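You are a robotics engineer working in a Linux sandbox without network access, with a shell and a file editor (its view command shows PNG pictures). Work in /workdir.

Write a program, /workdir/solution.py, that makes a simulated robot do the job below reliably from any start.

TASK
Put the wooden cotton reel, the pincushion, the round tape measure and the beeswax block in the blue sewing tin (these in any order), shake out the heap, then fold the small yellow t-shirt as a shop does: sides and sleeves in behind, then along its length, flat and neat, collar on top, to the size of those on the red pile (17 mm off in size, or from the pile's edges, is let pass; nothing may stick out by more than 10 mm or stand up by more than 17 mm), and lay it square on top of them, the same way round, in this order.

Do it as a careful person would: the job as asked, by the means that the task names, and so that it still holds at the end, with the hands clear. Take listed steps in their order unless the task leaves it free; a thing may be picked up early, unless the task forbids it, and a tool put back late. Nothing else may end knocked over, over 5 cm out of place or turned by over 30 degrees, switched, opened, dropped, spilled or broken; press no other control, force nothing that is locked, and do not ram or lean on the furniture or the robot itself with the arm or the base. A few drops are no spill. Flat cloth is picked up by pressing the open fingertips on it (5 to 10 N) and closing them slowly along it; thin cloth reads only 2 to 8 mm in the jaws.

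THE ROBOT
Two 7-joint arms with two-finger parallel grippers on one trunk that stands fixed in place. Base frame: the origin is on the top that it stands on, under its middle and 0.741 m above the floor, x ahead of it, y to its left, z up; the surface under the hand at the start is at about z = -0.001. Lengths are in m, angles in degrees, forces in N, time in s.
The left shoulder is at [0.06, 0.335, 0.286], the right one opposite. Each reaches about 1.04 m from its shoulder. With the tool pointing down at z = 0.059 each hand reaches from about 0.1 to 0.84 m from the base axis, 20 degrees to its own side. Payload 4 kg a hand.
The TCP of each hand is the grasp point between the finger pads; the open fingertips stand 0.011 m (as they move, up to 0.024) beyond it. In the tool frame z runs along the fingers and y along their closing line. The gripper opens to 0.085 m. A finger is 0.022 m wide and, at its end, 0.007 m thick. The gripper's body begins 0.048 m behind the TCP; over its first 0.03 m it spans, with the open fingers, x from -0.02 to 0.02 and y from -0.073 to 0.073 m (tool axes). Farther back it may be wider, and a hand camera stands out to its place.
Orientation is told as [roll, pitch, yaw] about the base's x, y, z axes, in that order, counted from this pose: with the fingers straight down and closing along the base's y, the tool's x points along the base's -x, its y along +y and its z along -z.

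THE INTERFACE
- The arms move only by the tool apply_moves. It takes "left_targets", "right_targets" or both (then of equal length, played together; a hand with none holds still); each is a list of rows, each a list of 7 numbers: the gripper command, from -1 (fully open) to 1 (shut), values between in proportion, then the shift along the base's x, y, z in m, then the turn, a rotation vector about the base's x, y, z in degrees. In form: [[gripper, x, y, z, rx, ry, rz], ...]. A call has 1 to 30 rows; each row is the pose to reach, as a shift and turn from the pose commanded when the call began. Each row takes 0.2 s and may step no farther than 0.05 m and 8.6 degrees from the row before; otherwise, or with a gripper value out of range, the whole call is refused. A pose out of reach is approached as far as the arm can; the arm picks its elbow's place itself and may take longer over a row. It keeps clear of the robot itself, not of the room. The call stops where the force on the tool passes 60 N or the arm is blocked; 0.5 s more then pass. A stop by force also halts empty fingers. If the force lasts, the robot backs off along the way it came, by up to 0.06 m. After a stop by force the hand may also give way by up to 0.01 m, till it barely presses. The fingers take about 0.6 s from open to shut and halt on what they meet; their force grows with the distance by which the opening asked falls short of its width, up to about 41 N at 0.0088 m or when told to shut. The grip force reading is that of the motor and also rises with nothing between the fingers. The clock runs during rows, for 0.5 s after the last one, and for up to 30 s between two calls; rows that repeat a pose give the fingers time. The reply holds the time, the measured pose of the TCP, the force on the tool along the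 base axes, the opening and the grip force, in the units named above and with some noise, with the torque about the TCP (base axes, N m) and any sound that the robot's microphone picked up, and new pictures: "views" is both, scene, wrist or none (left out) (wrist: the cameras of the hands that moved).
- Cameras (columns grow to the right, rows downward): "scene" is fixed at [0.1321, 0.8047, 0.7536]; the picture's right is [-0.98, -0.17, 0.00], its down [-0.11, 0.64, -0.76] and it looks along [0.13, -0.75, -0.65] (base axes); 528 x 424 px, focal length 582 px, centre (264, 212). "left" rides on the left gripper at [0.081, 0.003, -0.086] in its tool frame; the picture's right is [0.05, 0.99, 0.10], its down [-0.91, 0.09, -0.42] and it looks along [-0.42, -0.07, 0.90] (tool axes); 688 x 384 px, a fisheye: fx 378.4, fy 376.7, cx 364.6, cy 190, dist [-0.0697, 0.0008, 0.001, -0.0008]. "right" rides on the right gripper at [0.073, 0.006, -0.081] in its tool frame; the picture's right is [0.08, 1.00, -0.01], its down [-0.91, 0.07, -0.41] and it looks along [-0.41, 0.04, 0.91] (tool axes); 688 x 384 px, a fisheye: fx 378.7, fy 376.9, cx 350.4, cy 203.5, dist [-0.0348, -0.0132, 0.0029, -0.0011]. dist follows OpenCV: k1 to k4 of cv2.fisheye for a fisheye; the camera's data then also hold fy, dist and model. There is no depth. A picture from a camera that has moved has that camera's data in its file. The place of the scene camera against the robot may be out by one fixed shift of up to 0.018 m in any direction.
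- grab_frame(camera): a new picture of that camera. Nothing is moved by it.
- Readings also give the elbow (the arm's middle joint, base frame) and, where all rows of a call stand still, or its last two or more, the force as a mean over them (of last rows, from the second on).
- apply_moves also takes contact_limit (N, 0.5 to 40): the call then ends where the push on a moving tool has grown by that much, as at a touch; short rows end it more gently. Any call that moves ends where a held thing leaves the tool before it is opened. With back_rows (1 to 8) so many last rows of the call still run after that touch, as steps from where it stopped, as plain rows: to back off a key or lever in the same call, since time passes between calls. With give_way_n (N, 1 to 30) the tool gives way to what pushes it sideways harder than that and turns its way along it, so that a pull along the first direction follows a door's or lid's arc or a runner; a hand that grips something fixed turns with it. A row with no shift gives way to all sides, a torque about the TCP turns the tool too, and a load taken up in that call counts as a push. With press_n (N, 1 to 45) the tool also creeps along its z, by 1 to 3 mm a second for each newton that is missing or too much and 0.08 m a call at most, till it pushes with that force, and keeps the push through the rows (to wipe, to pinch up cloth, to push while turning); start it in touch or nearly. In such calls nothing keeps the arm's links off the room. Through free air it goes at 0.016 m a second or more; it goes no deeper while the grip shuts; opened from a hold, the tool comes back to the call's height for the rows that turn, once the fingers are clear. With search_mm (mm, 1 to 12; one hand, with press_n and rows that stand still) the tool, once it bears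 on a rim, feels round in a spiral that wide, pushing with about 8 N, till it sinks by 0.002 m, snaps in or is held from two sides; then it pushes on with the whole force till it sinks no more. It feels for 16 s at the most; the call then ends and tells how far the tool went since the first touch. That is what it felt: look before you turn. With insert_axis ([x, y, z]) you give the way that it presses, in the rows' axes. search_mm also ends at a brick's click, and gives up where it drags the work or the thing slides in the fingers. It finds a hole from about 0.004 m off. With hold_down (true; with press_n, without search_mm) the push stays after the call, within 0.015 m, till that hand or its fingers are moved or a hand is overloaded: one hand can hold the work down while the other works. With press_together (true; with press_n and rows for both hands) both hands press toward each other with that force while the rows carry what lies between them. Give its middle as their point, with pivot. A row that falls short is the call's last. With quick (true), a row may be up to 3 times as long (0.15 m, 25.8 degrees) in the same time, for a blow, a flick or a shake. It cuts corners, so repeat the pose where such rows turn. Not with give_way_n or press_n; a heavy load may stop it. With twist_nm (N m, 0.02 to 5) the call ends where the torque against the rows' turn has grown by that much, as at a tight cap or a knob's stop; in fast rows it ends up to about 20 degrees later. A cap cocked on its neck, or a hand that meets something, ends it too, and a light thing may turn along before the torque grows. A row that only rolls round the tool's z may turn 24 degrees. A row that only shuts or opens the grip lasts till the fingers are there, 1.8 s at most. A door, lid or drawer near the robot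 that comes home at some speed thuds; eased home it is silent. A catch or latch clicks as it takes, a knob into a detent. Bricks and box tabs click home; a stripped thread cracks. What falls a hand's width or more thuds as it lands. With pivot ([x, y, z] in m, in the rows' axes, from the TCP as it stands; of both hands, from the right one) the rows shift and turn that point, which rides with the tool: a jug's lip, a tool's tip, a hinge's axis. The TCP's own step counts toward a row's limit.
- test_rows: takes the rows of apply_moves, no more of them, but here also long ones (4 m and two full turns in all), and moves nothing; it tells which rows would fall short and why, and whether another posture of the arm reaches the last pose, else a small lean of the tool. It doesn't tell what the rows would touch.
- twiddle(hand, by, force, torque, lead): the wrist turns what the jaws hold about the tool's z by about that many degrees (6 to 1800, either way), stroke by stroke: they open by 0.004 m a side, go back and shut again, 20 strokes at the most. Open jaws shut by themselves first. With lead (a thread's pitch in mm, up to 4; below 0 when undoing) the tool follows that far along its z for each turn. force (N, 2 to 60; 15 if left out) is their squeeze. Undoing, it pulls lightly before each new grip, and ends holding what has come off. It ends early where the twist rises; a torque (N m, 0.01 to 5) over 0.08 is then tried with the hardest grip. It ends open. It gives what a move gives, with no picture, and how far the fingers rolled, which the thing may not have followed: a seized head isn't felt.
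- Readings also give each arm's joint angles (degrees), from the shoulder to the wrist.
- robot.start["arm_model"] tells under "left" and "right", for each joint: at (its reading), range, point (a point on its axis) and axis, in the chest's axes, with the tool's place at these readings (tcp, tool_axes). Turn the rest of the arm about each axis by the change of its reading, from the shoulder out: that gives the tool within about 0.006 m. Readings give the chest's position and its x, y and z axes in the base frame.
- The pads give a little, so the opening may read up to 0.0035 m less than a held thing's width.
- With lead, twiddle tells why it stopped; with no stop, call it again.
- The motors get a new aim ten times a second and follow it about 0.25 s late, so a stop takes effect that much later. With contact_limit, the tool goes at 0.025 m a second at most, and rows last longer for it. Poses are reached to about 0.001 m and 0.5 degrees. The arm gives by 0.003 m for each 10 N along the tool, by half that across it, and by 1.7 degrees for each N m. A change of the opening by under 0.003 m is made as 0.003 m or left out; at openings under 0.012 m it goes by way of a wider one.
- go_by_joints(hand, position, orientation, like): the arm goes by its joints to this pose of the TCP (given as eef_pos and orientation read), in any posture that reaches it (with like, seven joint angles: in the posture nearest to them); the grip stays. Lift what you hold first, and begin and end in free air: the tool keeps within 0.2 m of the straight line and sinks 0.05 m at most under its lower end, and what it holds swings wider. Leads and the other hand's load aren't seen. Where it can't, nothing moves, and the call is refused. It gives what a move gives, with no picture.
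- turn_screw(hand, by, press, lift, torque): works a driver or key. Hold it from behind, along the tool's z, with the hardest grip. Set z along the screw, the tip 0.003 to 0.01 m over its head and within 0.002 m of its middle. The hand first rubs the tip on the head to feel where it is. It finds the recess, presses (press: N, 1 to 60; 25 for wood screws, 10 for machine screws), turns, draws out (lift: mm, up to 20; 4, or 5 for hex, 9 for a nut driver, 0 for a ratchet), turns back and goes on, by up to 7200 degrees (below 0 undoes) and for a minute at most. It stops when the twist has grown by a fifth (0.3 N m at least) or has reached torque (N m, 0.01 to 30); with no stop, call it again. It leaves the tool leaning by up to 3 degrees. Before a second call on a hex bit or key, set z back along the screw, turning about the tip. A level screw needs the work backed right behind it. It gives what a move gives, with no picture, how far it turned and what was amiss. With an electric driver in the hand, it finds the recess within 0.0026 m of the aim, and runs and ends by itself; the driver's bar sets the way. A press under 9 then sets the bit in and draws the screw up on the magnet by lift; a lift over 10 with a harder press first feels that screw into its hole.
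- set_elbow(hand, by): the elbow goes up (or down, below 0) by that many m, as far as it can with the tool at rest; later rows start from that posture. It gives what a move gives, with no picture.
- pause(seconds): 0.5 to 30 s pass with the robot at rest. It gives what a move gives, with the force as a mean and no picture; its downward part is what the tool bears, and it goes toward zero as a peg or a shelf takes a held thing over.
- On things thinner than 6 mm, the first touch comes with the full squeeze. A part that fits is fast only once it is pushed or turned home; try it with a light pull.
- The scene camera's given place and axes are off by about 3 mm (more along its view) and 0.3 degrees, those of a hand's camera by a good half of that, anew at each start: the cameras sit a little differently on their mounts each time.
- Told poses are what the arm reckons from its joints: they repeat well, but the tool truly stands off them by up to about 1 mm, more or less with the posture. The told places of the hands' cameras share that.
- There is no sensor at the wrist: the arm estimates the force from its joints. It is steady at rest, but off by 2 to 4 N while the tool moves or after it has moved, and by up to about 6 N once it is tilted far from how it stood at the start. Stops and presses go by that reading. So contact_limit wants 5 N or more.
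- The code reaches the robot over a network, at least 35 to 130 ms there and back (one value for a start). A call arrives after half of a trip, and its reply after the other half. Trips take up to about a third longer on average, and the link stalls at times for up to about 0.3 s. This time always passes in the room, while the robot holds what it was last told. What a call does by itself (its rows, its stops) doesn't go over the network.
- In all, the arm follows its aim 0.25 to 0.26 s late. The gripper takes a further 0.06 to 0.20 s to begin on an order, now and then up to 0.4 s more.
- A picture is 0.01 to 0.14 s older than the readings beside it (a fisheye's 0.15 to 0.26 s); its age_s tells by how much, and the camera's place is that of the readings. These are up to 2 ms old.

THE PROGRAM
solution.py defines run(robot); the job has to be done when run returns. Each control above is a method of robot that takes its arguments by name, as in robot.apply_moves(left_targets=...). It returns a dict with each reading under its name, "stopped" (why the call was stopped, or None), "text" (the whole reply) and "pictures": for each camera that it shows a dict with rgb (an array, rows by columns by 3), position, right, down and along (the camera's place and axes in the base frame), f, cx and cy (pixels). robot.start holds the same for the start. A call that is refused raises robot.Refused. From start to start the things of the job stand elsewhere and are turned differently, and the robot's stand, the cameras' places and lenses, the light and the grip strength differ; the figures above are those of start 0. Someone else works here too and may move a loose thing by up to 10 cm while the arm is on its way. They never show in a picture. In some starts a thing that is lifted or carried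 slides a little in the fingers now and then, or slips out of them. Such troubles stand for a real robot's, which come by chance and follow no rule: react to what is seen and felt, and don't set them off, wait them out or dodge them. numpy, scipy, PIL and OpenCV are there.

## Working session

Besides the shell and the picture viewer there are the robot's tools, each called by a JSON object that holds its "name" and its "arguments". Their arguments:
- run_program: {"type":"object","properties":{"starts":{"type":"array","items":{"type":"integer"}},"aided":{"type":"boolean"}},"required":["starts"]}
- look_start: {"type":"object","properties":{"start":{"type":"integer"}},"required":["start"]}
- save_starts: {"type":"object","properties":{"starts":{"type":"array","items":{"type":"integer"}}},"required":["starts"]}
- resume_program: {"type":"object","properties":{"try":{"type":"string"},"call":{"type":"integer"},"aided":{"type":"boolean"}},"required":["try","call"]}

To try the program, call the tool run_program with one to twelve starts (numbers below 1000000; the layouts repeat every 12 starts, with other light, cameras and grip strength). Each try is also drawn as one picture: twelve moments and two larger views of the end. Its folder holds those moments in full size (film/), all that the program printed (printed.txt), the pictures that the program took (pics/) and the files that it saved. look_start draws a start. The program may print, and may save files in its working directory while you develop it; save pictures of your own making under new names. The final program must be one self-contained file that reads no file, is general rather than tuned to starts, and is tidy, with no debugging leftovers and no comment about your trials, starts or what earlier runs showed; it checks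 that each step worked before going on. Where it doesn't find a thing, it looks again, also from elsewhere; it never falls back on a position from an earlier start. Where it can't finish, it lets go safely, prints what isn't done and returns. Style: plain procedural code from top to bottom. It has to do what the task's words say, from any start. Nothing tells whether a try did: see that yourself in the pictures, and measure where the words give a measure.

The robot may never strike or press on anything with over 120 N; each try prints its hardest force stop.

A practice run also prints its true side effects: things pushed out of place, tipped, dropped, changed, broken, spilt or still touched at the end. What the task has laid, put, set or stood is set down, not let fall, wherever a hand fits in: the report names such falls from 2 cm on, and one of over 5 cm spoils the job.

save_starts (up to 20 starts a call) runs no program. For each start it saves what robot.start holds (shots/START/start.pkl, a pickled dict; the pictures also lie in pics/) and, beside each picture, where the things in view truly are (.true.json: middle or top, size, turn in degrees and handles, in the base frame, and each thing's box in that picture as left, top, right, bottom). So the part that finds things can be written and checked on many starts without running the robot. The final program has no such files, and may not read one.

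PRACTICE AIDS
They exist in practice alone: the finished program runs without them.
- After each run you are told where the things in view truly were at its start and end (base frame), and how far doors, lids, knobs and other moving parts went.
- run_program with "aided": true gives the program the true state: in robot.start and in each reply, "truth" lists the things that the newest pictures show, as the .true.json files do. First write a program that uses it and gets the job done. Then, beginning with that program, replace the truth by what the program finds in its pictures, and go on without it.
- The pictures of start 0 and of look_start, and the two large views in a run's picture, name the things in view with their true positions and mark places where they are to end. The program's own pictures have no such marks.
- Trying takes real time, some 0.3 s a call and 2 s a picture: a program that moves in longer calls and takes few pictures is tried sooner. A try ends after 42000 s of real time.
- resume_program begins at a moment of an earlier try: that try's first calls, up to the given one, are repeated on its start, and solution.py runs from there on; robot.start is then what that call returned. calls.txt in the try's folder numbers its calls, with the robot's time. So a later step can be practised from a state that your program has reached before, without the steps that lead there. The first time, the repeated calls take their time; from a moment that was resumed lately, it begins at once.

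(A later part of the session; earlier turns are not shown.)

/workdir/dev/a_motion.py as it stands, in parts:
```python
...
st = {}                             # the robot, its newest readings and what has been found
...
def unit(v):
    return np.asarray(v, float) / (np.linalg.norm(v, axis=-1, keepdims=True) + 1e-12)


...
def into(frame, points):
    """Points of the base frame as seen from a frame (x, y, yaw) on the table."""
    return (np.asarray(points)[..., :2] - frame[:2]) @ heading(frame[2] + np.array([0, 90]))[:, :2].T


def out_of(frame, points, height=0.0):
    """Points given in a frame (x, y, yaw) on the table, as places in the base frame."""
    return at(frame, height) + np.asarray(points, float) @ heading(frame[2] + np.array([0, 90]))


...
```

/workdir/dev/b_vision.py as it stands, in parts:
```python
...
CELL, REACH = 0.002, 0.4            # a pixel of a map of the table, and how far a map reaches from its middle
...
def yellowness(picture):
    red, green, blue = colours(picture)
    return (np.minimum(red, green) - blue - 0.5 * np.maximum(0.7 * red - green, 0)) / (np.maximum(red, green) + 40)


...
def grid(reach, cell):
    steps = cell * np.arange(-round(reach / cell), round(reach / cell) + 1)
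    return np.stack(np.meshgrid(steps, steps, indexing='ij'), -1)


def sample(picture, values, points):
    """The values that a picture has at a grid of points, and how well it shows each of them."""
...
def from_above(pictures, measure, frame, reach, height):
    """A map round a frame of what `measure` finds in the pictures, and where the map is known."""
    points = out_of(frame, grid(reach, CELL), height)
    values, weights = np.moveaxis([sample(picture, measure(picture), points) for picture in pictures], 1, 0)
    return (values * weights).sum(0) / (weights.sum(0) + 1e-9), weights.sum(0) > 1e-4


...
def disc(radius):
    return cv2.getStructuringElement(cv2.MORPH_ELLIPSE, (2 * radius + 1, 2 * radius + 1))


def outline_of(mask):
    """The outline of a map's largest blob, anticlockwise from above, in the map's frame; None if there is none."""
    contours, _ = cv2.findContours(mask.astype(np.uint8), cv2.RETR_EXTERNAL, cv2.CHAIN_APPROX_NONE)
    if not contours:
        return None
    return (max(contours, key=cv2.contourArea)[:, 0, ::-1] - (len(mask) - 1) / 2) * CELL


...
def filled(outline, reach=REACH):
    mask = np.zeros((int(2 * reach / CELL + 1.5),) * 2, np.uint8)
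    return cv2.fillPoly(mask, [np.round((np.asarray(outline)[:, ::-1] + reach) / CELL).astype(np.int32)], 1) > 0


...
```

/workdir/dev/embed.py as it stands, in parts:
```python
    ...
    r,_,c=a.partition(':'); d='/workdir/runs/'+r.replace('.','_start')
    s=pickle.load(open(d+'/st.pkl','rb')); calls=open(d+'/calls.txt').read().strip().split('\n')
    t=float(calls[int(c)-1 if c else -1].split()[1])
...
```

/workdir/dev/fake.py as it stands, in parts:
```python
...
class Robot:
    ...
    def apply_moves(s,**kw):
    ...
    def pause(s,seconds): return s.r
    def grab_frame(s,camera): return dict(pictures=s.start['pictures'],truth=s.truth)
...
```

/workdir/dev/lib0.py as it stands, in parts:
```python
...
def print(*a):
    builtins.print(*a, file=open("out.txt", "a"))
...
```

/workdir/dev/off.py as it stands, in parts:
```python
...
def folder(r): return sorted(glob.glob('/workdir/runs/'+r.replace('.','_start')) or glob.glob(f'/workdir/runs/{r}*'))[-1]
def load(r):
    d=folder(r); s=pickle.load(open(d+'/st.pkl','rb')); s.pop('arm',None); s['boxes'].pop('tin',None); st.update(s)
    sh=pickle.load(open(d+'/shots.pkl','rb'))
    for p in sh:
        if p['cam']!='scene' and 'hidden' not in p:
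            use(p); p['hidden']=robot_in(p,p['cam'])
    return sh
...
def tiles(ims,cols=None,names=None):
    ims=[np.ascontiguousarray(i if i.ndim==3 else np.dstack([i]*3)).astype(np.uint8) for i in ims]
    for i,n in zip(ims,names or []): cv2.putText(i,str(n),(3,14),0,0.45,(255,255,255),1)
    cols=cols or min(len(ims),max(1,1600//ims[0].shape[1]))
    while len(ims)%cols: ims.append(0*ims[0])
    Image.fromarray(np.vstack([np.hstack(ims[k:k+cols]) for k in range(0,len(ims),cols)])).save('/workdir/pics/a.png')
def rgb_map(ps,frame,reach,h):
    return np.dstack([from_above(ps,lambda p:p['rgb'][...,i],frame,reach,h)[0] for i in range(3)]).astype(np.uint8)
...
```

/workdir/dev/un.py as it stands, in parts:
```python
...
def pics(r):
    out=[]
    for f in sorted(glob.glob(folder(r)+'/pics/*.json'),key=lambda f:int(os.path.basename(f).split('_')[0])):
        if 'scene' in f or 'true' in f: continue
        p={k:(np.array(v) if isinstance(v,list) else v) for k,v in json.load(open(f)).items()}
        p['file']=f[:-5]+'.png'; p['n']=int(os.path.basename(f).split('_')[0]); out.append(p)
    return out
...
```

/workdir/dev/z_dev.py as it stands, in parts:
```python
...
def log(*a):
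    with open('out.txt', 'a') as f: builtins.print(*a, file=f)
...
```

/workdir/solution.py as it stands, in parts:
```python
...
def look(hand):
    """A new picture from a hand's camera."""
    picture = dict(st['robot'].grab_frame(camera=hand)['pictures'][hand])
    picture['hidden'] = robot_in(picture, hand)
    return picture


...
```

View /workdir/pics/a.png

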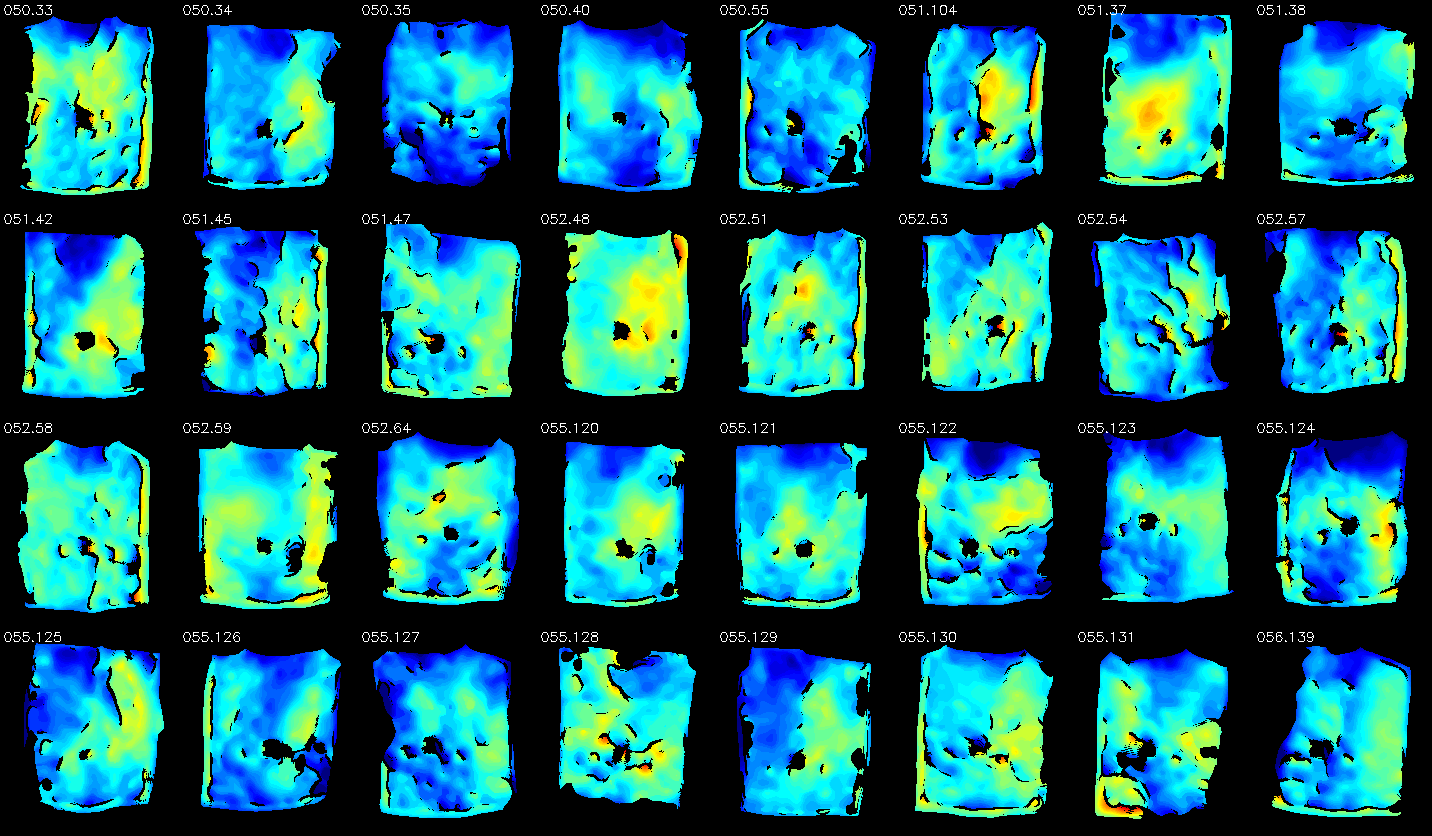

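```bash
cd /workdir; cmp solution.py keep/final_v1.py && cmp solution.py runs/057_start1008/solution.py && echo same; cat > dev/meas.py <<'EOF'
import pickle
import numpy as np


def run(robot):
    shots = {}
    for hand in ('left', 'right'):
        r = robot.grab_frame(camera=hand)
        shots[hand] = dict(r['pictures'][hand], truth=r['truth'])
    things = {t['name'] + str(t['centre']): t for p in shots.values() for t in p['truth']}
    for t in things.values():
        if 't-shirt' in t['name'] and ('red' in t['name'] or 'yellow' in t['name']):
            print({k: t[k] for k in ('name', 'centre', 'corners', 'top_z', 'yaw', 'foot_top_z') if k in t})
    mid = np.array([t for t in things.values() if 'yellow' in t['name']][0]['centre'])
    hand = min(shots, key=lambda h: np.linalg.norm((shots[h]['position'] - mid)[:2]))
    sight = mid - shots[hand]['position']
    near = sight * (1 - 0.28 / np.linalg.norm(sight))
    grip = float(np.clip(1 - 2 * robot.pause(seconds=1)[hand + '_finger_gap'] / 0.085, -1, 1))
    now, out = np.zeros(3), [shots[hand]]
    for shift in ((0, 0, 0), (0.035, 0, 0), (0, 0.035, 0), (-0.035, 0, 0), (0, -0.035, 0)):
        goal = near + shift
        robot.apply_moves(**{hand + '_targets': [[grip, *(min(f, 1) * (goal - now)), 0, 0, 0] for f in np.arange(1, 9) / 6]})
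        now = goal
        r = robot.grab_frame(camera=hand)
        out.append(dict(r['pictures'][hand], truth=r['truth']))
    pickle.dump(out, open('meas.pkl', 'wb'))
EOF
cp dev/meas.py solution.py; python3 - <<'EOF'
exec(open('/workdir/dev/un.py').read())
N={1008:354,1009:443,1010:315,1011:362,1012:427,1013:764,1014:391,1015:822,1016:363,1017:355,1018:301,1019:506}
for k,n in N.items():
    ps=[p['n'] for p in pics(f'057.{k}') if p['n']>0]; calls=[int(l.split()[0]) for l in open(folder(f'057.{k}')+'/calls.txt') if 'grab_frame' in l]
    print(k,len(ps),len(calls),calls[ps.index(n)-len(ps)])
EOF
```

```text
same
1008 55 55 305
1009 67 67 370
1010 49 49 268
1011 54 54 312
1012 84 84 378
1013 130 130 696
1014 64 64 338
1015 153 153 756
1016 53 53 310
1017 54 54 306
1018 40 40 257
1019 106 106 452
```

{"name": "resume_program", "arguments": {"try": "057_start1016", "call": 310, "aided": true}}

```text
start 1016: the program crashed; ended at 825 s after 2 calls; force stops 0; side effects: none; picture: runs/058_start1016/film.png
truly, at the start (base frame, m): wooden cotton reel middle [0.518, -0.006, 0.023], turned -38.0 degrees; blue sewing tin inside top [0.421, -0.092, 0.006], turned 76.0 degrees; pincushion middle [0.519, 0.073, 0.022], turned 48.0 degrees; round tape measure middle [0.454, 0.085, 0.011], turned 134.0 degrees; beeswax block middle [0.406, 0.021, 0.012], turned -32.0 degrees; small yellow t-shirt middle [0.178, -0.023, 0.023], its own corners (two of the hem, then the upper outer ends) [[0.179, -0.104, -0.008], [0.174, -0.031, -0.008], [0.283, 0.022, -0.008], [0.098, -0.076, -0.008]], the middle of its top edge [0.205, 0.061, -0.003], 21% lying open; folded red t-shirt middle [0.273, 0.348, 0.022], turned -115.0 degrees; folded red t-shirt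 middle [0.271, 0.339, 0.001], turned -117.0 degrees; mending board middle [0.451, -0.027, -0.003], turned -110.0 degrees; blue sewing tin middle [0.421, -0.092, 0.02], turned 76.0 degrees
truly, at the end (base frame, m): wooden cotton reel middle [0.639, 0.454, 0.016], turned -33.0 degrees; blue sewing tin inside top [0.686, 0.478, -0.005], turned 76.0 degrees; pincushion middle [0.712, 0.437, 0.015], turned 91.0 degrees; round tape measure middle [0.721, 0.498, 0.004], turned 134.0 degrees; beeswax block middle [0.652, 0.513, 0.005], turned -14.0 degrees; small yellow t-shirt middle [0.276, 0.355, 0.044], its own corners (two of the hem, then the upper outer ends) [[0.372, 0.318, 0.043], [0.335, 0.289, 0.046], [0.334, 0.396, 0.043], [0.277, 0.3, 0.051]], the middle of its top edge [0.365, 0.305, 0.041], 24% lying open; folded red t-shirt middle [0.273, 0.349, 0.022], turned -115.0 degrees; folded red t-shirt middle [0.271, 0.339, 0.001], turned -117.0 degrees; mending board middle [0.451, -0.027, -0.003], turned -110.0 degrees
Traceback (most recent call last):
  File "solution.py", line 10, in run
    things = {t['name'] + str(t['centre']): t for p in shots.values() for t in p['truth']}
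                              ~^^^^^^^^^^
KeyError: 'centre'
```

{"name": "resume_program", "arguments": {"try": "057_start1010", "call": 268, "aided": true}}

```text
start 1010: the program crashed; ended at 679 s after 2 calls; force stops 0; side effects: none; picture: runs/059_start1010/film.png
truly, at the start (base frame, m): wooden cotton reel middle [0.481, 0.24, 0.024], turned 55.0 degrees; blue sewing tin inside top [0.45, 0.138, 0.007], turned -84.0 degrees; pincushion middle [0.45, 0.32, 0.023], turned -138.0 degrees; round tape measure middle [0.371, 0.301, 0.012], turned 22.0 degrees; beeswax block middle [0.368, 0.236, 0.013], turned 25.0 degrees; small yellow t-shirt middle [0.153, 0.093, 0.023], its own corners (two of the hem, then the upper outer ends) [[0.177, 0.015, -0.007], [0.151, 0.084, -0.007], [0.242, 0.165, -0.007], [0.091, 0.02, -0.007]], the middle of its top edge [0.155, 0.182, -0.003], 21% lying open; blue sewing tin middle [0.45, 0.138, 0.02], turned -84.0 degrees; mending board middle [0.439, 0.198, -0.003], turned -78.0 degrees; dark willow basket middle [0.403, -0.25, 0.029], turned -20.0 degrees; blue shorts middle [0.331, 0.847, 0.044], its own corners (two of the hem, then the upper outer ends) [[0.353, 0.905, 0.013], [0.255, 0.852, 0.013], [0.232, 0.868, 0.037], [0.342, 0.947, 0.016]], the middle of its top edge [0.247, 0.827, 0.057], 20% lying open; wicker basket middle [0.322, 0.842, 0.029], turned 18.0 degrees; folded red t-shirt middle [0.128, 0.543, 0.023], turned -96.0 degrees
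truly, at the end (base frame, m): wooden cotton reel middle [0.542, 0.714, 0.017], turned 140.0 degrees; blue sewing tin inside top [0.58, 0.679, -0.004], turned 3.0 degrees; pincushion middle [0.549, 0.647, 0.016], turned -52.0 degrees; round tape measure middle [0.609, 0.652, 0.005], turned 108.0 degrees; beeswax block middle [0.607, 0.718, 0.006], turned 92.0 degrees; small yellow t-shirt middle [0.122, 0.538, 0.044], its own corners (two of the hem, then the upper outer ends) [[0.23, 0.55, 0.05], [0.209, 0.501, 0.042], [0.164, 0.511, 0.043], [0.127, 0.467, 0.047]], the middle of its top edge [0.226, 0.536, 0.043], 25% lying open; folded red t-shirt middle [0.128, 0.543, 0.023], turned -96.0 degrees; folded red t-shirt middle [0.129, 0.531, 0.002], turned -98.0 degrees
Traceback (most recent call last):
  File "solution.py", line 10, in run
    things = {t['name'] + str(t['centre']): t for p in shots.values() for t in p['truth']}
                              ~^^^^^^^^^^
KeyError: 'centre'
```

```bash
ls -d /workdir/runs/05[89]* /workdir/runs/06* 2>/dev/null
```

```text
/workdir/runs/058_start1016
/workdir/runs/059_start1010
```

```bash
cd /workdir; sed -i "s/for p in shots.values() for t in p\['truth'\]}/for p in shots.values() for t in p['truth'] if 'centre' in t}/" dev/meas.py; cp dev/meas.py solution.py; grep -n "things =" solution.py
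```

```text
10:    things = {t['name'] + str(t['centre']): t for p in shots.values() for t in p['truth'] if 'centre' in t}
```

{"name": "resume_program", "arguments": {"try": "057_start1010", "call": 268, "aided": true}}

```text
start 1010: the program ran to its end; ended at 691 s after 13 calls; force stops 0; side effects: none; picture: runs/060_start1010/film.png
truly, at the start (base frame, m): wooden cotton reel middle [0.481, 0.24, 0.024], turned 55.0 degrees; blue sewing tin inside top [0.45, 0.138, 0.007], turned -84.0 degrees; pincushion middle [0.45, 0.32, 0.023], turned -138.0 degrees; round tape measure middle [0.371, 0.301, 0.012], turned 22.0 degrees; beeswax block middle [0.368, 0.236, 0.013], turned 25.0 degrees; small yellow t-shirt middle [0.153, 0.093, 0.023], its own corners (two of the hem, then the upper outer ends) [[0.177, 0.015, -0.007], [0.151, 0.084, -0.007], [0.242, 0.165, -0.007], [0.091, 0.02, -0.007]], the middle of its top edge [0.155, 0.182, -0.003], 21% lying open; blue sewing tin middle [0.45, 0.138, 0.02], turned -84.0 degrees; mending board middle [0.439, 0.198, -0.003], turned -78.0 degrees; dark willow basket middle [0.403, -0.25, 0.029], turned -20.0 degrees; blue shorts middle [0.331, 0.847, 0.044], its own corners (two of the hem, then the upper outer ends) [[0.353, 0.905, 0.013], [0.255, 0.852, 0.013], [0.232, 0.868, 0.037], [0.342, 0.947, 0.016]], the middle of its top edge [0.247, 0.827, 0.057], 20% lying open; wicker basket middle [0.322, 0.842, 0.029], turned 18.0 degrees; folded red t-shirt middle [0.128, 0.543, 0.023], turned -96.0 degrees
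truly, at the end (base frame, m): wooden cotton reel middle [0.542, 0.714, 0.017], turned 140.0 degrees; pincushion middle [0.549, 0.647, 0.016], turned -52.0 degrees; small yellow t-shirt middle [0.122, 0.538, 0.044], its own corners (two of the hem, then the upper outer ends) [[0.23, 0.55, 0.05], [0.209, 0.501, 0.042], [0.164, 0.511, 0.043], [0.127, 0.467, 0.047]], the middle of its top edge [0.226, 0.536, 0.043], 25% lying open; folded red t-shirt middle [0.128, 0.543, 0.023], turned -96.0 degrees; folded red t-shirt middle [0.129, 0.531, 0.002], turned -98.0 degrees; mending board middle [0.439, 0.198, -0.003], turned -78.0 degrees
{'name': 'small yellow t-shirt', 'centre': [0.122, 0.538, 0.044], 'corners': [[0.238, 0.622, 0.034], [0.029, 0.631, 0.043], [0.021, 0.47, 0.044], [0.21, 0.446, 0.044]], 'top_z': 0.067}
{'name': 'folded red t-shirt', 'centre': [0.128, 0.543, 0.023], 'yaw': -96.0, 'foot_top_z': [0.012, 0.033]}
{'name': 'folded red t-shirt', 'centre': [0.129, 0.531, 0.002], 'yaw': -98.0, 'foot_top_z': [-0.011, 0.014]}
```

{"name": "resume_program", "arguments": {"try": "057_start1016", "call": 310, "aided": true}}

```text
start 1016: the program ran to its end; ended at 838 s after 13 calls; force stops 0; side effects: none; picture: runs/061_start1016/film.png
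truly, at the start (base frame, m): wooden cotton reel middle [0.518, -0.006, 0.023], turned -38.0 degrees; blue sewing tin inside top [0.421, -0.092, 0.006], turned 76.0 degrees; pincushion middle [0.519, 0.073, 0.022], turned 48.0 degrees; round tape measure middle [0.454, 0.085, 0.011], turned 134.0 degrees; beeswax block middle [0.406, 0.021, 0.012], turned -32.0 degrees; small yellow t-shirt middle [0.178, -0.023, 0.023], its own corners (two of the hem, then the upper outer ends) [[0.179, -0.104, -0.008], [0.174, -0.031, -0.008], [0.283, 0.022, -0.008], [0.098, -0.076, -0.008]], the middle of its top edge [0.205, 0.061, -0.003], 21% lying open; folded red t-shirt middle [0.273, 0.348, 0.022], turned -115.0 degrees; folded red t-shirt middle [0.271, 0.339, 0.001], turned -117.0 degrees; mending board middle [0.451, -0.027, -0.003], turned -110.0 degrees; blue sewing tin middle [0.421, -0.092, 0.02], turned 76.0 degrees
truly, at the end (base frame, m): wooden cotton reel middle [0.639, 0.454, 0.016], turned -33.0 degrees; blue sewing tin inside top [0.686, 0.478, -0.005], turned 76.0 degrees; pincushion middle [0.712, 0.437, 0.015], turned 91.0 degrees; round tape measure middle [0.721, 0.498, 0.004], turned 134.0 degrees; beeswax block middle [0.652, 0.513, 0.005], turned -14.0 degrees; small yellow t-shirt middle [0.276, 0.355, 0.044], its own corners (two of the hem, then the upper outer ends) [[0.372, 0.318, 0.043], [0.335, 0.289, 0.046], [0.334, 0.396, 0.043], [0.277, 0.3, 0.051]], the middle of its top edge [0.365, 0.305, 0.041], 24% lying open; folded red t-shirt middle [0.273, 0.349, 0.022], turned -115.0 degrees; folded red t-shirt middle [0.271, 0.339, 0.001], turned -117.0 degrees; mending board middle [0.451, -0.027, -0.003], turned -110.0 degrees
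{'name': 'small yellow t-shirt', 'centre': [0.276, 0.355, 0.044], 'corners': [[0.404, 0.384, 0.037], [0.224, 0.464, 0.037], [0.156, 0.323, 0.034], [0.328, 0.238, 0.045]], 'top_z': 0.062}
{'name': 'folded red t-shirt', 'centre': [0.273, 0.349, 0.022], 'yaw': -115.0, 'foot_top_z': [0.012, 0.033]}
{'name': 'folded red t-shirt', 'centre': [0.271, 0.339, 0.001], 'yaw': -117.0, 'foot_top_z': [-0.011, 0.013]}
```

```bash
cd /workdir; cat > dev/ms.py <<'EOF'
exec(open('/workdir/dev/off.py').read())
def relief(pictures, packet, base):
    cells, heights = grid(0.135, 0.001), np.arange(-0.005, 0.05, 0.001)
    blur=lambda x, s: cv2.GaussianBlur(x, (0, 0), s)
    logs=[np.log(p['rgb'][..., :2].sum(2) + 40.0) for p in pictures]; scores = []
    for height in heights:
        g = []
        for picture,l in zip(pictures,logs):
            v, w = sample(picture, l, out_of(packet, cells, base + height)); x = blur(v, 0.7) - blur(v, 3)
            g.append(x / np.sqrt(blur(x ** 2, 3) + 1e-7) * (w > 0.1))
        scores.append(blur(sum(a * b for a, b in itertools.combinations(g, 2)), 3.5))
    return heights[np.argmax(scores, 0)]
ims=[];names=[]
for r in sys.argv[1:]:
    ps=pickle.load(open(folder(r)+'/meas.pkl','rb'))
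    for p in ps: p['hidden']=cv2.dilate(cv2.morphologyEx((np.ptp(p['rgb'].astype(int),axis=2)<14).astype(np.uint8),cv2.MORPH_OPEN,disc(5)),disc(5))>0
    T=[t for p in ps for t in p['truth'] if 'centre' in t]
    red=max((t for t in T if 'red t' in t['name']),key=lambda t:t['centre'][2]); y=[t for t in T if 'yellow' in t['name']][0]
    st['table_z']=red['foot_top_z'][1]; pile=np.r_[red['centre'][:2],red['yaw']+90]
    H=relief(ps[1:],pile,0); CELL=0.001
    ps[0]['hidden'][:]=0; im=rgb_map(ps[:1],pile,0.135,0.012); o=outline_of(cv2.morphologyEx((yellowness({'rgb':im})>0.22).astype(np.uint8),cv2.MORPH_CLOSE,disc(10))); m=filled(o,0.135); inner=cv2.erode(m.astype(np.uint8),disc(8))>0
    med=np.median(H[inner]); c=into(pile,np.array(y['corners']))
    print(r,'pile z',red['centre'][2],'true top %.0f median %.0f p99.7 %.0f stand %.0f'%(1000*(y['top_z']-st['table_z']),1000*med,1000*np.percentile(H[inner],99.7),1000*(y['top_z']-st['table_z']-med)),'extent',o.min(0),o.max(0),'true corners',c.min(0),c.max(0))
    hm=np.ascontiguousarray(cv2.applyColorMap(np.clip(H/0.04*255,0,255).astype(np.uint8),cv2.COLORMAP_JET)[...,::-1]*m[...,None])
    for a in (im,hm): cv2.rectangle(a,(135-90,135-110),(135+90,135+110),(255,255,255),1)
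    ims+=[im[::-1,::-1],hm[::-1,::-1]]; names+=[r,'']; CELL=0.002
tiles(ims,min(6,len(ims)),names)
EOF
python3 dev/ms.py 060.1010 061.1016
```

```text
060.1010 pile z 0.023 true top 34 median 23 p99.7 47 stand 11 extent [-0.119 -0.091] [0.111 0.089] true corners [-0.108 -0.088] [0.101 0.09 ]
061.1016 pile z 0.022 true top 29 median 25 p99.7 49 stand 4 extent [-0.11  -0.083] [0.117 0.092] true corners [-0.095 -0.077] [0.104 0.087]
```

View /workdir/pics/a.png

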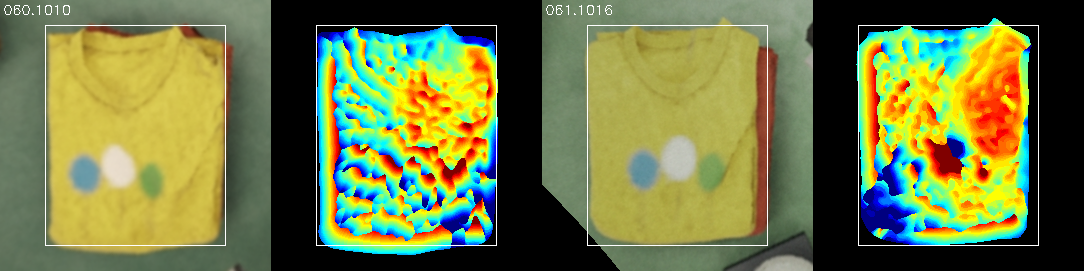

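```bash
cd /workdir; python3 - <<'EOF'
s=open('dev/ms.py').read()
a=s.index('def relief'); b=s.index('ims=[];')
s=s[:a]+'''def relief(pictures, packet, base):
    cells=grid(0.135,0.001); blur=lambda x,s: cv2.GaussianBlur(x,(0,0),s); pts=out_of(packet,cells,0.018); G=[];W=[]
    for p in pictures:
        v,w=sample(p,np.log(p['rgb']+20.0),pts); x=blur(v,0.7)-blur(v,3); x[...,2]*=0.3
        G.append((x/np.sqrt(blur((x**2).sum(2),3)+1e-7)[...,None]*(w>0.1)[...,None]).astype(np.float32)); W.append(cv2.erode((w>0.1).astype(np.uint8),disc(6))>0)
    inner=(np.abs(cells)<[0.09,0.07]).all(2); Hs=[]; hs=np.arange(-0.02,0.025,0.001)
    sh=lambda g,d: cv2.warpAffine(g,np.float32([[1,0,d[1]],[0,1,d[0]]]),g.shape[:2],flags=cv2.INTER_CUBIC|cv2.WARP_INVERSE_MAP)
    for i,j in itertools.combinations(range(len(G)),2):
        k=[(pts[135,135]-pictures[n]['position'])[:2]/(pictures[n]['position']-pts[135,135])[2]/0.001 for n in (i,j)]
        base=unit(k[j]-k[i]); perp=base[::-1]*[1,-1]
        def vol(e,hs): return np.array([blur((sh(G[i],k[i]*h)*sh(G[j],k[j]*h+e*perp)).sum(2),4) for h in hs])
        e=max(np.arange(-3,3.1,0.5),key=lambda e:vol(e,np.arange(-0.03,0.03,0.004)).max(0)[inner].mean())
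        wide=np.arange(-0.03,0.03,0.002); h0=np.median(wide[vol(e,wide).argmax(0)][inner])
        V=vol(e,hs+h0); H=hs[V.argmax(0)]; ok=W[i]&W[j]&(V.max(0)>0.3)
        Hs.append(np.where(ok,H-np.median(H[inner&ok]),np.nan))
    import warnings; warnings.simplefilter('ignore')
    return ndimage.median_filter(np.nan_to_num(np.where(np.isfinite(Hs).sum(0)>2,np.nanmedian(Hs,0),np.nan)),5)+0.018
'''+s[b:]
s=s.replace("""'true top %.0f median %.0f p99.7 %.0f stand %.0f'%(1000*(y['top_z']-st['table_z']),1000*med,1000*np.percentile(H[inner],99.7),1000*(y['top_z']-st['table_z']-med))""","""'true top %.0f  stereo peak over median: max %.0f p99.7 %.0f'%(1000*(y['top_z']-st['table_z']),1000*(H[inner].max()-med),1000*(np.percentile(H[inner],99.7)-med))""")
open('dev/ms.py','w').write(s)
EOF
python3 dev/ms.py 060.1010 061.1016
```

```text
Traceback (most recent call last):
  File "/workdir/dev/ms.py", line 26, in <module>
    H=relief(ps[1:],pile,0); CELL=0.001
  File "/workdir/dev/ms.py", line 11, in relief
    base=unit(k[j]-k[i]); perp=base[::-1]*[1,-1]
              ~^^^
IndexError: list index out of range
```

View /workdir/pics/a.png

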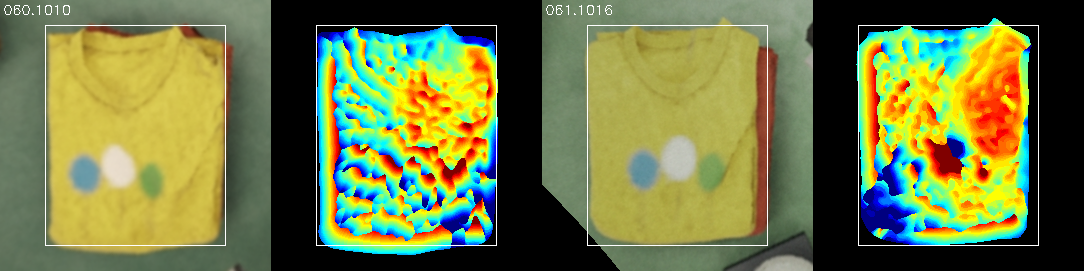

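```bash
cd /workdir; cp keep/final_v1.py solution.py; python3 - <<'EOF'
s=open('dev/ms.py').read()
s=s.replace("k=[(pts[135,135]-pictures[n]['position'])[:2]/(pictures[n]['position']-pts[135,135])[2]/0.001 for n in (i,j)]","k=[-into(packet,p['position'])/(p['position']-pts[135,135])[2]/0.001 for p in pictures]")
open('dev/ms.py','w').write(s)
EOF
python3 dev/ms.py 060.1010 061.1016
```

```text
060.1010 pile z 0.023 true top 34  stereo peak over median: max 24 p99.7 21 extent [-0.119 -0.091] [0.111 0.089] true corners [-0.108 -0.088] [0.101 0.09 ]
061.1016 pile z 0.022 true top 29  stereo peak over median: max 17 p99.7 14 extent [-0.11  -0.083] [0.117 0.092] true corners [-0.095 -0.077] [0.104 0.087]
```

View /workdir/pics/a.png

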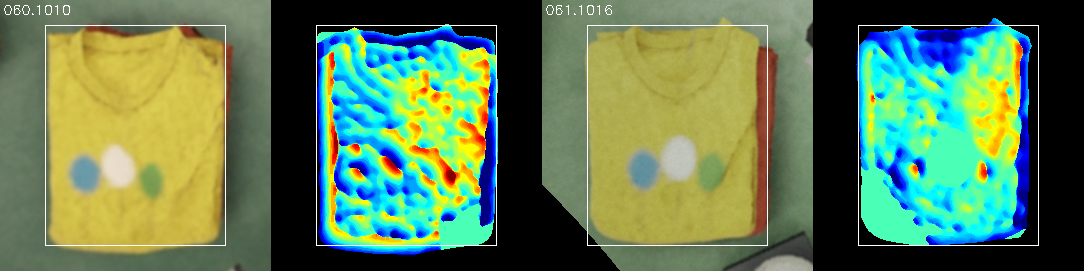

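```bash
cd /workdir; cmp solution.py keep/final_v1.py && echo final in place; python3 - <<'EOF'
exec(open('/workdir/dev/off.py').read())
ims=[]
for r in ('060.1010','061.1016'):
    ps=pickle.load(open(folder(r)+'/meas.pkl','rb'))
    T=[t for p in ps for t in p['truth'] if 'centre' in t]
    red=max((t for t in T if 'red t' in t['name']),key=lambda t:t['centre'][2]); st['table_z']=red['foot_top_z'][1]; pile=np.r_[red['centre'][:2],red['yaw']+90]
    CELL=0.001
    for p in ps[1:]:
        p['hidden']=np.zeros(p['rgb'].shape[:2],bool); print(p['position'],p['age_s']); ims.append(rgb_map([p],pile,0.135,0.018)[::-1,::-1])
tiles(ims,5)
EOF
```

```text
final in place
[0.202 0.463 0.319] 0.179
[0.238 0.463 0.32 ] 0.174
[0.203 0.497 0.319] 0.156
[0.192 0.486 0.32 ] 0.167
[0.226 0.451 0.32 ] 0.162
[0.279 0.273 0.312] 0.23
[0.315 0.273 0.312] 0.234
[0.28  0.308 0.311] 0.224
[0.245 0.274 0.312] 0.238
[0.279 0.238 0.312] 0.219
```

View /workdir/pics/a.png

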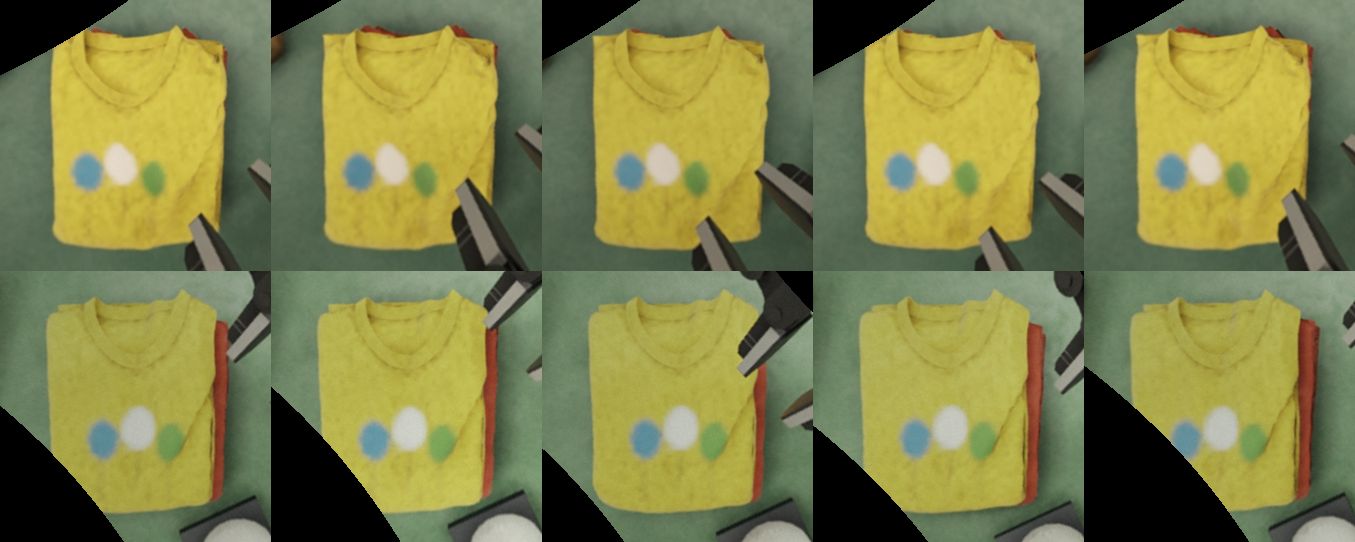

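```bash
cd /workdir; cat > dev/rel.py <<'EOF'
def relief(pictures, packet, base, cell=0.00125, win=4):
    cells, heights = grid(0.135, cell), np.arange(-0.006, 0.056, 0.001)
    blur=lambda x, s: cv2.GaussianBlur(x, (0, 0), s)
    logs=[np.log(p['rgb'] + 20.0) for p in pictures]; scores = []
    for height in heights:
        g = []
        for picture,l in zip(pictures,logs):
            v, w = sample(picture, l, out_of(packet, cells, base + height)); x = (blur(v, 0.7) - blur(v, 4))*np.float32([1,1,0.3])
            g.append((x, np.sqrt(blur((x ** 2).sum(2), win) + 1e-9), blur((w > 0.1).astype(np.float32),4)>0.97))
        scores.append(blur(sum(blur((a[0] * b[0]).sum(2), win)/a[1]/b[1]*(a[2]&b[2]) for a, b in itertools.combinations(g, 2))/(1e-3+sum(1.0*(a[2]&b[2]) for a, b in itertools.combinations(g, 2))),1.5))
    return heights[np.argmax(scores, 0)], np.max(scores,0)
def trusted(H,S,m):
    ok=cv2.morphologyEx((m&(ndimage.morphological_gradient(H,3)<0.0045)&(S>0.55)).astype(np.uint8),cv2.MORPH_OPEN,disc(3))
    lab,n=ndimage.label(ok); return lab==1+np.bincount(lab.ravel())[1:].argmax()
EOF
cat > /tmp/st4.py <<'EOF'
exec(open('/workdir/dev/off.py').read()); exec(open('/workdir/dev/rel.py').read())
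D=pickle.load(open('/tmp/ster.pkl','rb')); E=[]; ims=[]
for o in D:
    st['table_z']=o['zt']; H,S=relief(o['ps'],o['pile'],0.042)
    CELL=0.00125; y=filled(outline_of(from_above(o['ps'],yellowness,o['pile'],0.135,0.056)[0]>0.22),0.135); CELL=0.002
    m=cv2.erode(y.astype(np.uint8),disc(4))>0; good=trusted(H,S,m)
    E.append((o['top'],o['mean'],np.median(H[good]),H[good].max(),np.percentile(H[good],99.5),good.sum()/m.sum()/10))
    ims.append((cv2.applyColorMap(np.clip(H/0.05*255,0,255).astype(np.uint8),cv2.COLORMAP_JET)[...,::-1]*good[...,None])[::-1,::-1][:,18:-18])
E=np.array(E)*1000; print(E[-14:].round())
for k in (3,4): e=E[:,k]-E[:,0]; print('err',e.mean().round(1),e.std().round(1),np.percentile(e,[0,10,50,90,100]).round())
print('median by mean',[(m,E[E[:,1].round()==m,2].mean().round(1),E[E[:,1].round()==m,2].std().round(1)) for m in (10,11,12,13)])
tiles(ims[-24:],8,[o['r'] for o in D[-24:]])
EOF
timeout 550 python3 /tmp/st4.py
```

```text
[[29. 11. 17. 33. 30. 78.]
 [35. 12. 18. 32. 32. 92.]
 [32. 10. 18. 30. 28. 89.]
 [34. 11. 16. 33. 31. 86.]
 [30. 10. 17. 27. 26. 89.]
 [38. 11. 15. 33. 32. 90.]
 [36. 11. 16. 31. 30. 87.]
 [35. 11. 15. 32. 29. 90.]
 [31. 10. 15. 28. 26. 82.]
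 [30. 10. 20. 36. 31. 74.]
 [32. 11. 17. 29. 28. 81.]
 [30. 10. 19. 30. 29. 92.]
 [28. 11. 19. 33. 31. 87.]
 [26. 10. 19. 29. 26. 43.]]
err -1.1 3.3 [-10.  -5.  -1.   3.   6.]
err -3.3 2.9 [-11.  -7.  -3.   1.   3.]
median by mean [(10, np.float64(17.9), np.float64(2.7)), (11, np.float64(18.0), np.float64(2.2)), (12, np.float64(19.4), np.float64(2.2)), (13, np.float64(21.2), np.float64(1.3))]
```

View /workdir/pics/a.png

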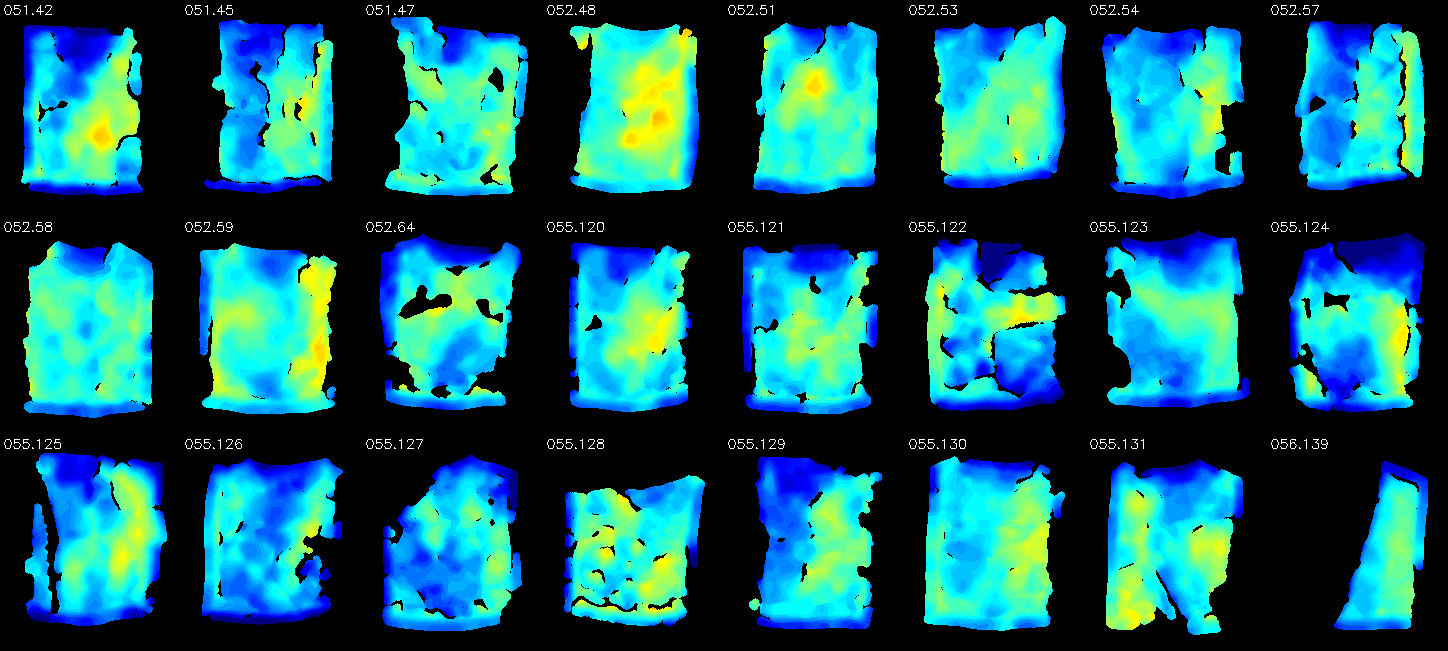

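```bash
cd /workdir; cat dev/embed.py dev/r.sh; python3 - <<'EOF'
s=open('dev/ms.py').read()
a=s.index('def relief'); b=s.index('ims=[];')
s=s[:a]+"exec(open('/workdir/dev/rel.py').read())\n"+s[b:]
s=s.replace("H=relief(ps[1:],pile,0);","H,S=relief(ps[1:],pile,0,0.001);").replace("    med=np.median","    inner=trusted(H,S,cv2.erode(m.astype(np.uint8),disc(4))>0); m=inner; print('median',np.median(H[inner])); med=np.median")
open('dev/ms.py','w').write(s)
EOF
python3 dev/ms.py 060.1010 061.1016
```

```text
"""embed.py RUN.START[:call]...: python text that restores st at a resumed moment, keyed by the robot's time"""
import pickle,sys,glob,numpy as np
out={}
for a in sys.argv[1:]:
    r,_,c=a.partition(':'); d='/workdir/runs/'+r.replace('.','_start')
    s=pickle.load(open(d+'/st.pkl','rb')); calls=open(d+'/calls.txt').read().strip().split('\n')
    t=float(calls[int(c)-1 if c else -1].split()[1])
    out[t]={k:s[k] for k in ('table','table_z','boxes','pile','board','tin','place','across','home','tin home') if k in s}; out[t]['name']=a
print('def restore():\n    from numpy import array\n    S = '+repr(out).replace('\n',' ')+"\n    st.update(S[min(S, key=lambda t: abs(t - st['now']['t']))]); st['boxes']['pile'] = (st['pile'], PILE); mind_lamp(st['table_z']); st['left undone'] = []; log('## resumed', st['name'])")
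#!/bin/bash
cd /workdir; python3 dev/mk.py dev/a_motion.py dev/b_vision.py dev/c_room.py dev/d_things.py dev/e_cloth.py dev/f_pile.py dev/g_job.py dev/y_params.py dev/z_dev.py dev/z_exp.py dev/e.py; date
median 0.020999999999999998
060.1010 pile z 0.023 true top 34  stereo peak over median: max 20 p99.7 13 extent [-0.119 -0.091] [0.111 0.089] true corners [-0.108 -0.088] [0.101 0.09 ]
median 0.025
061.1016 pile z 0.022 true top 29  stereo peak over median: max 12 p99.7 9 extent [-0.11  -0.083] [0.117 0.092] true corners [-0.095 -0.077] [0.104 0.087]
```

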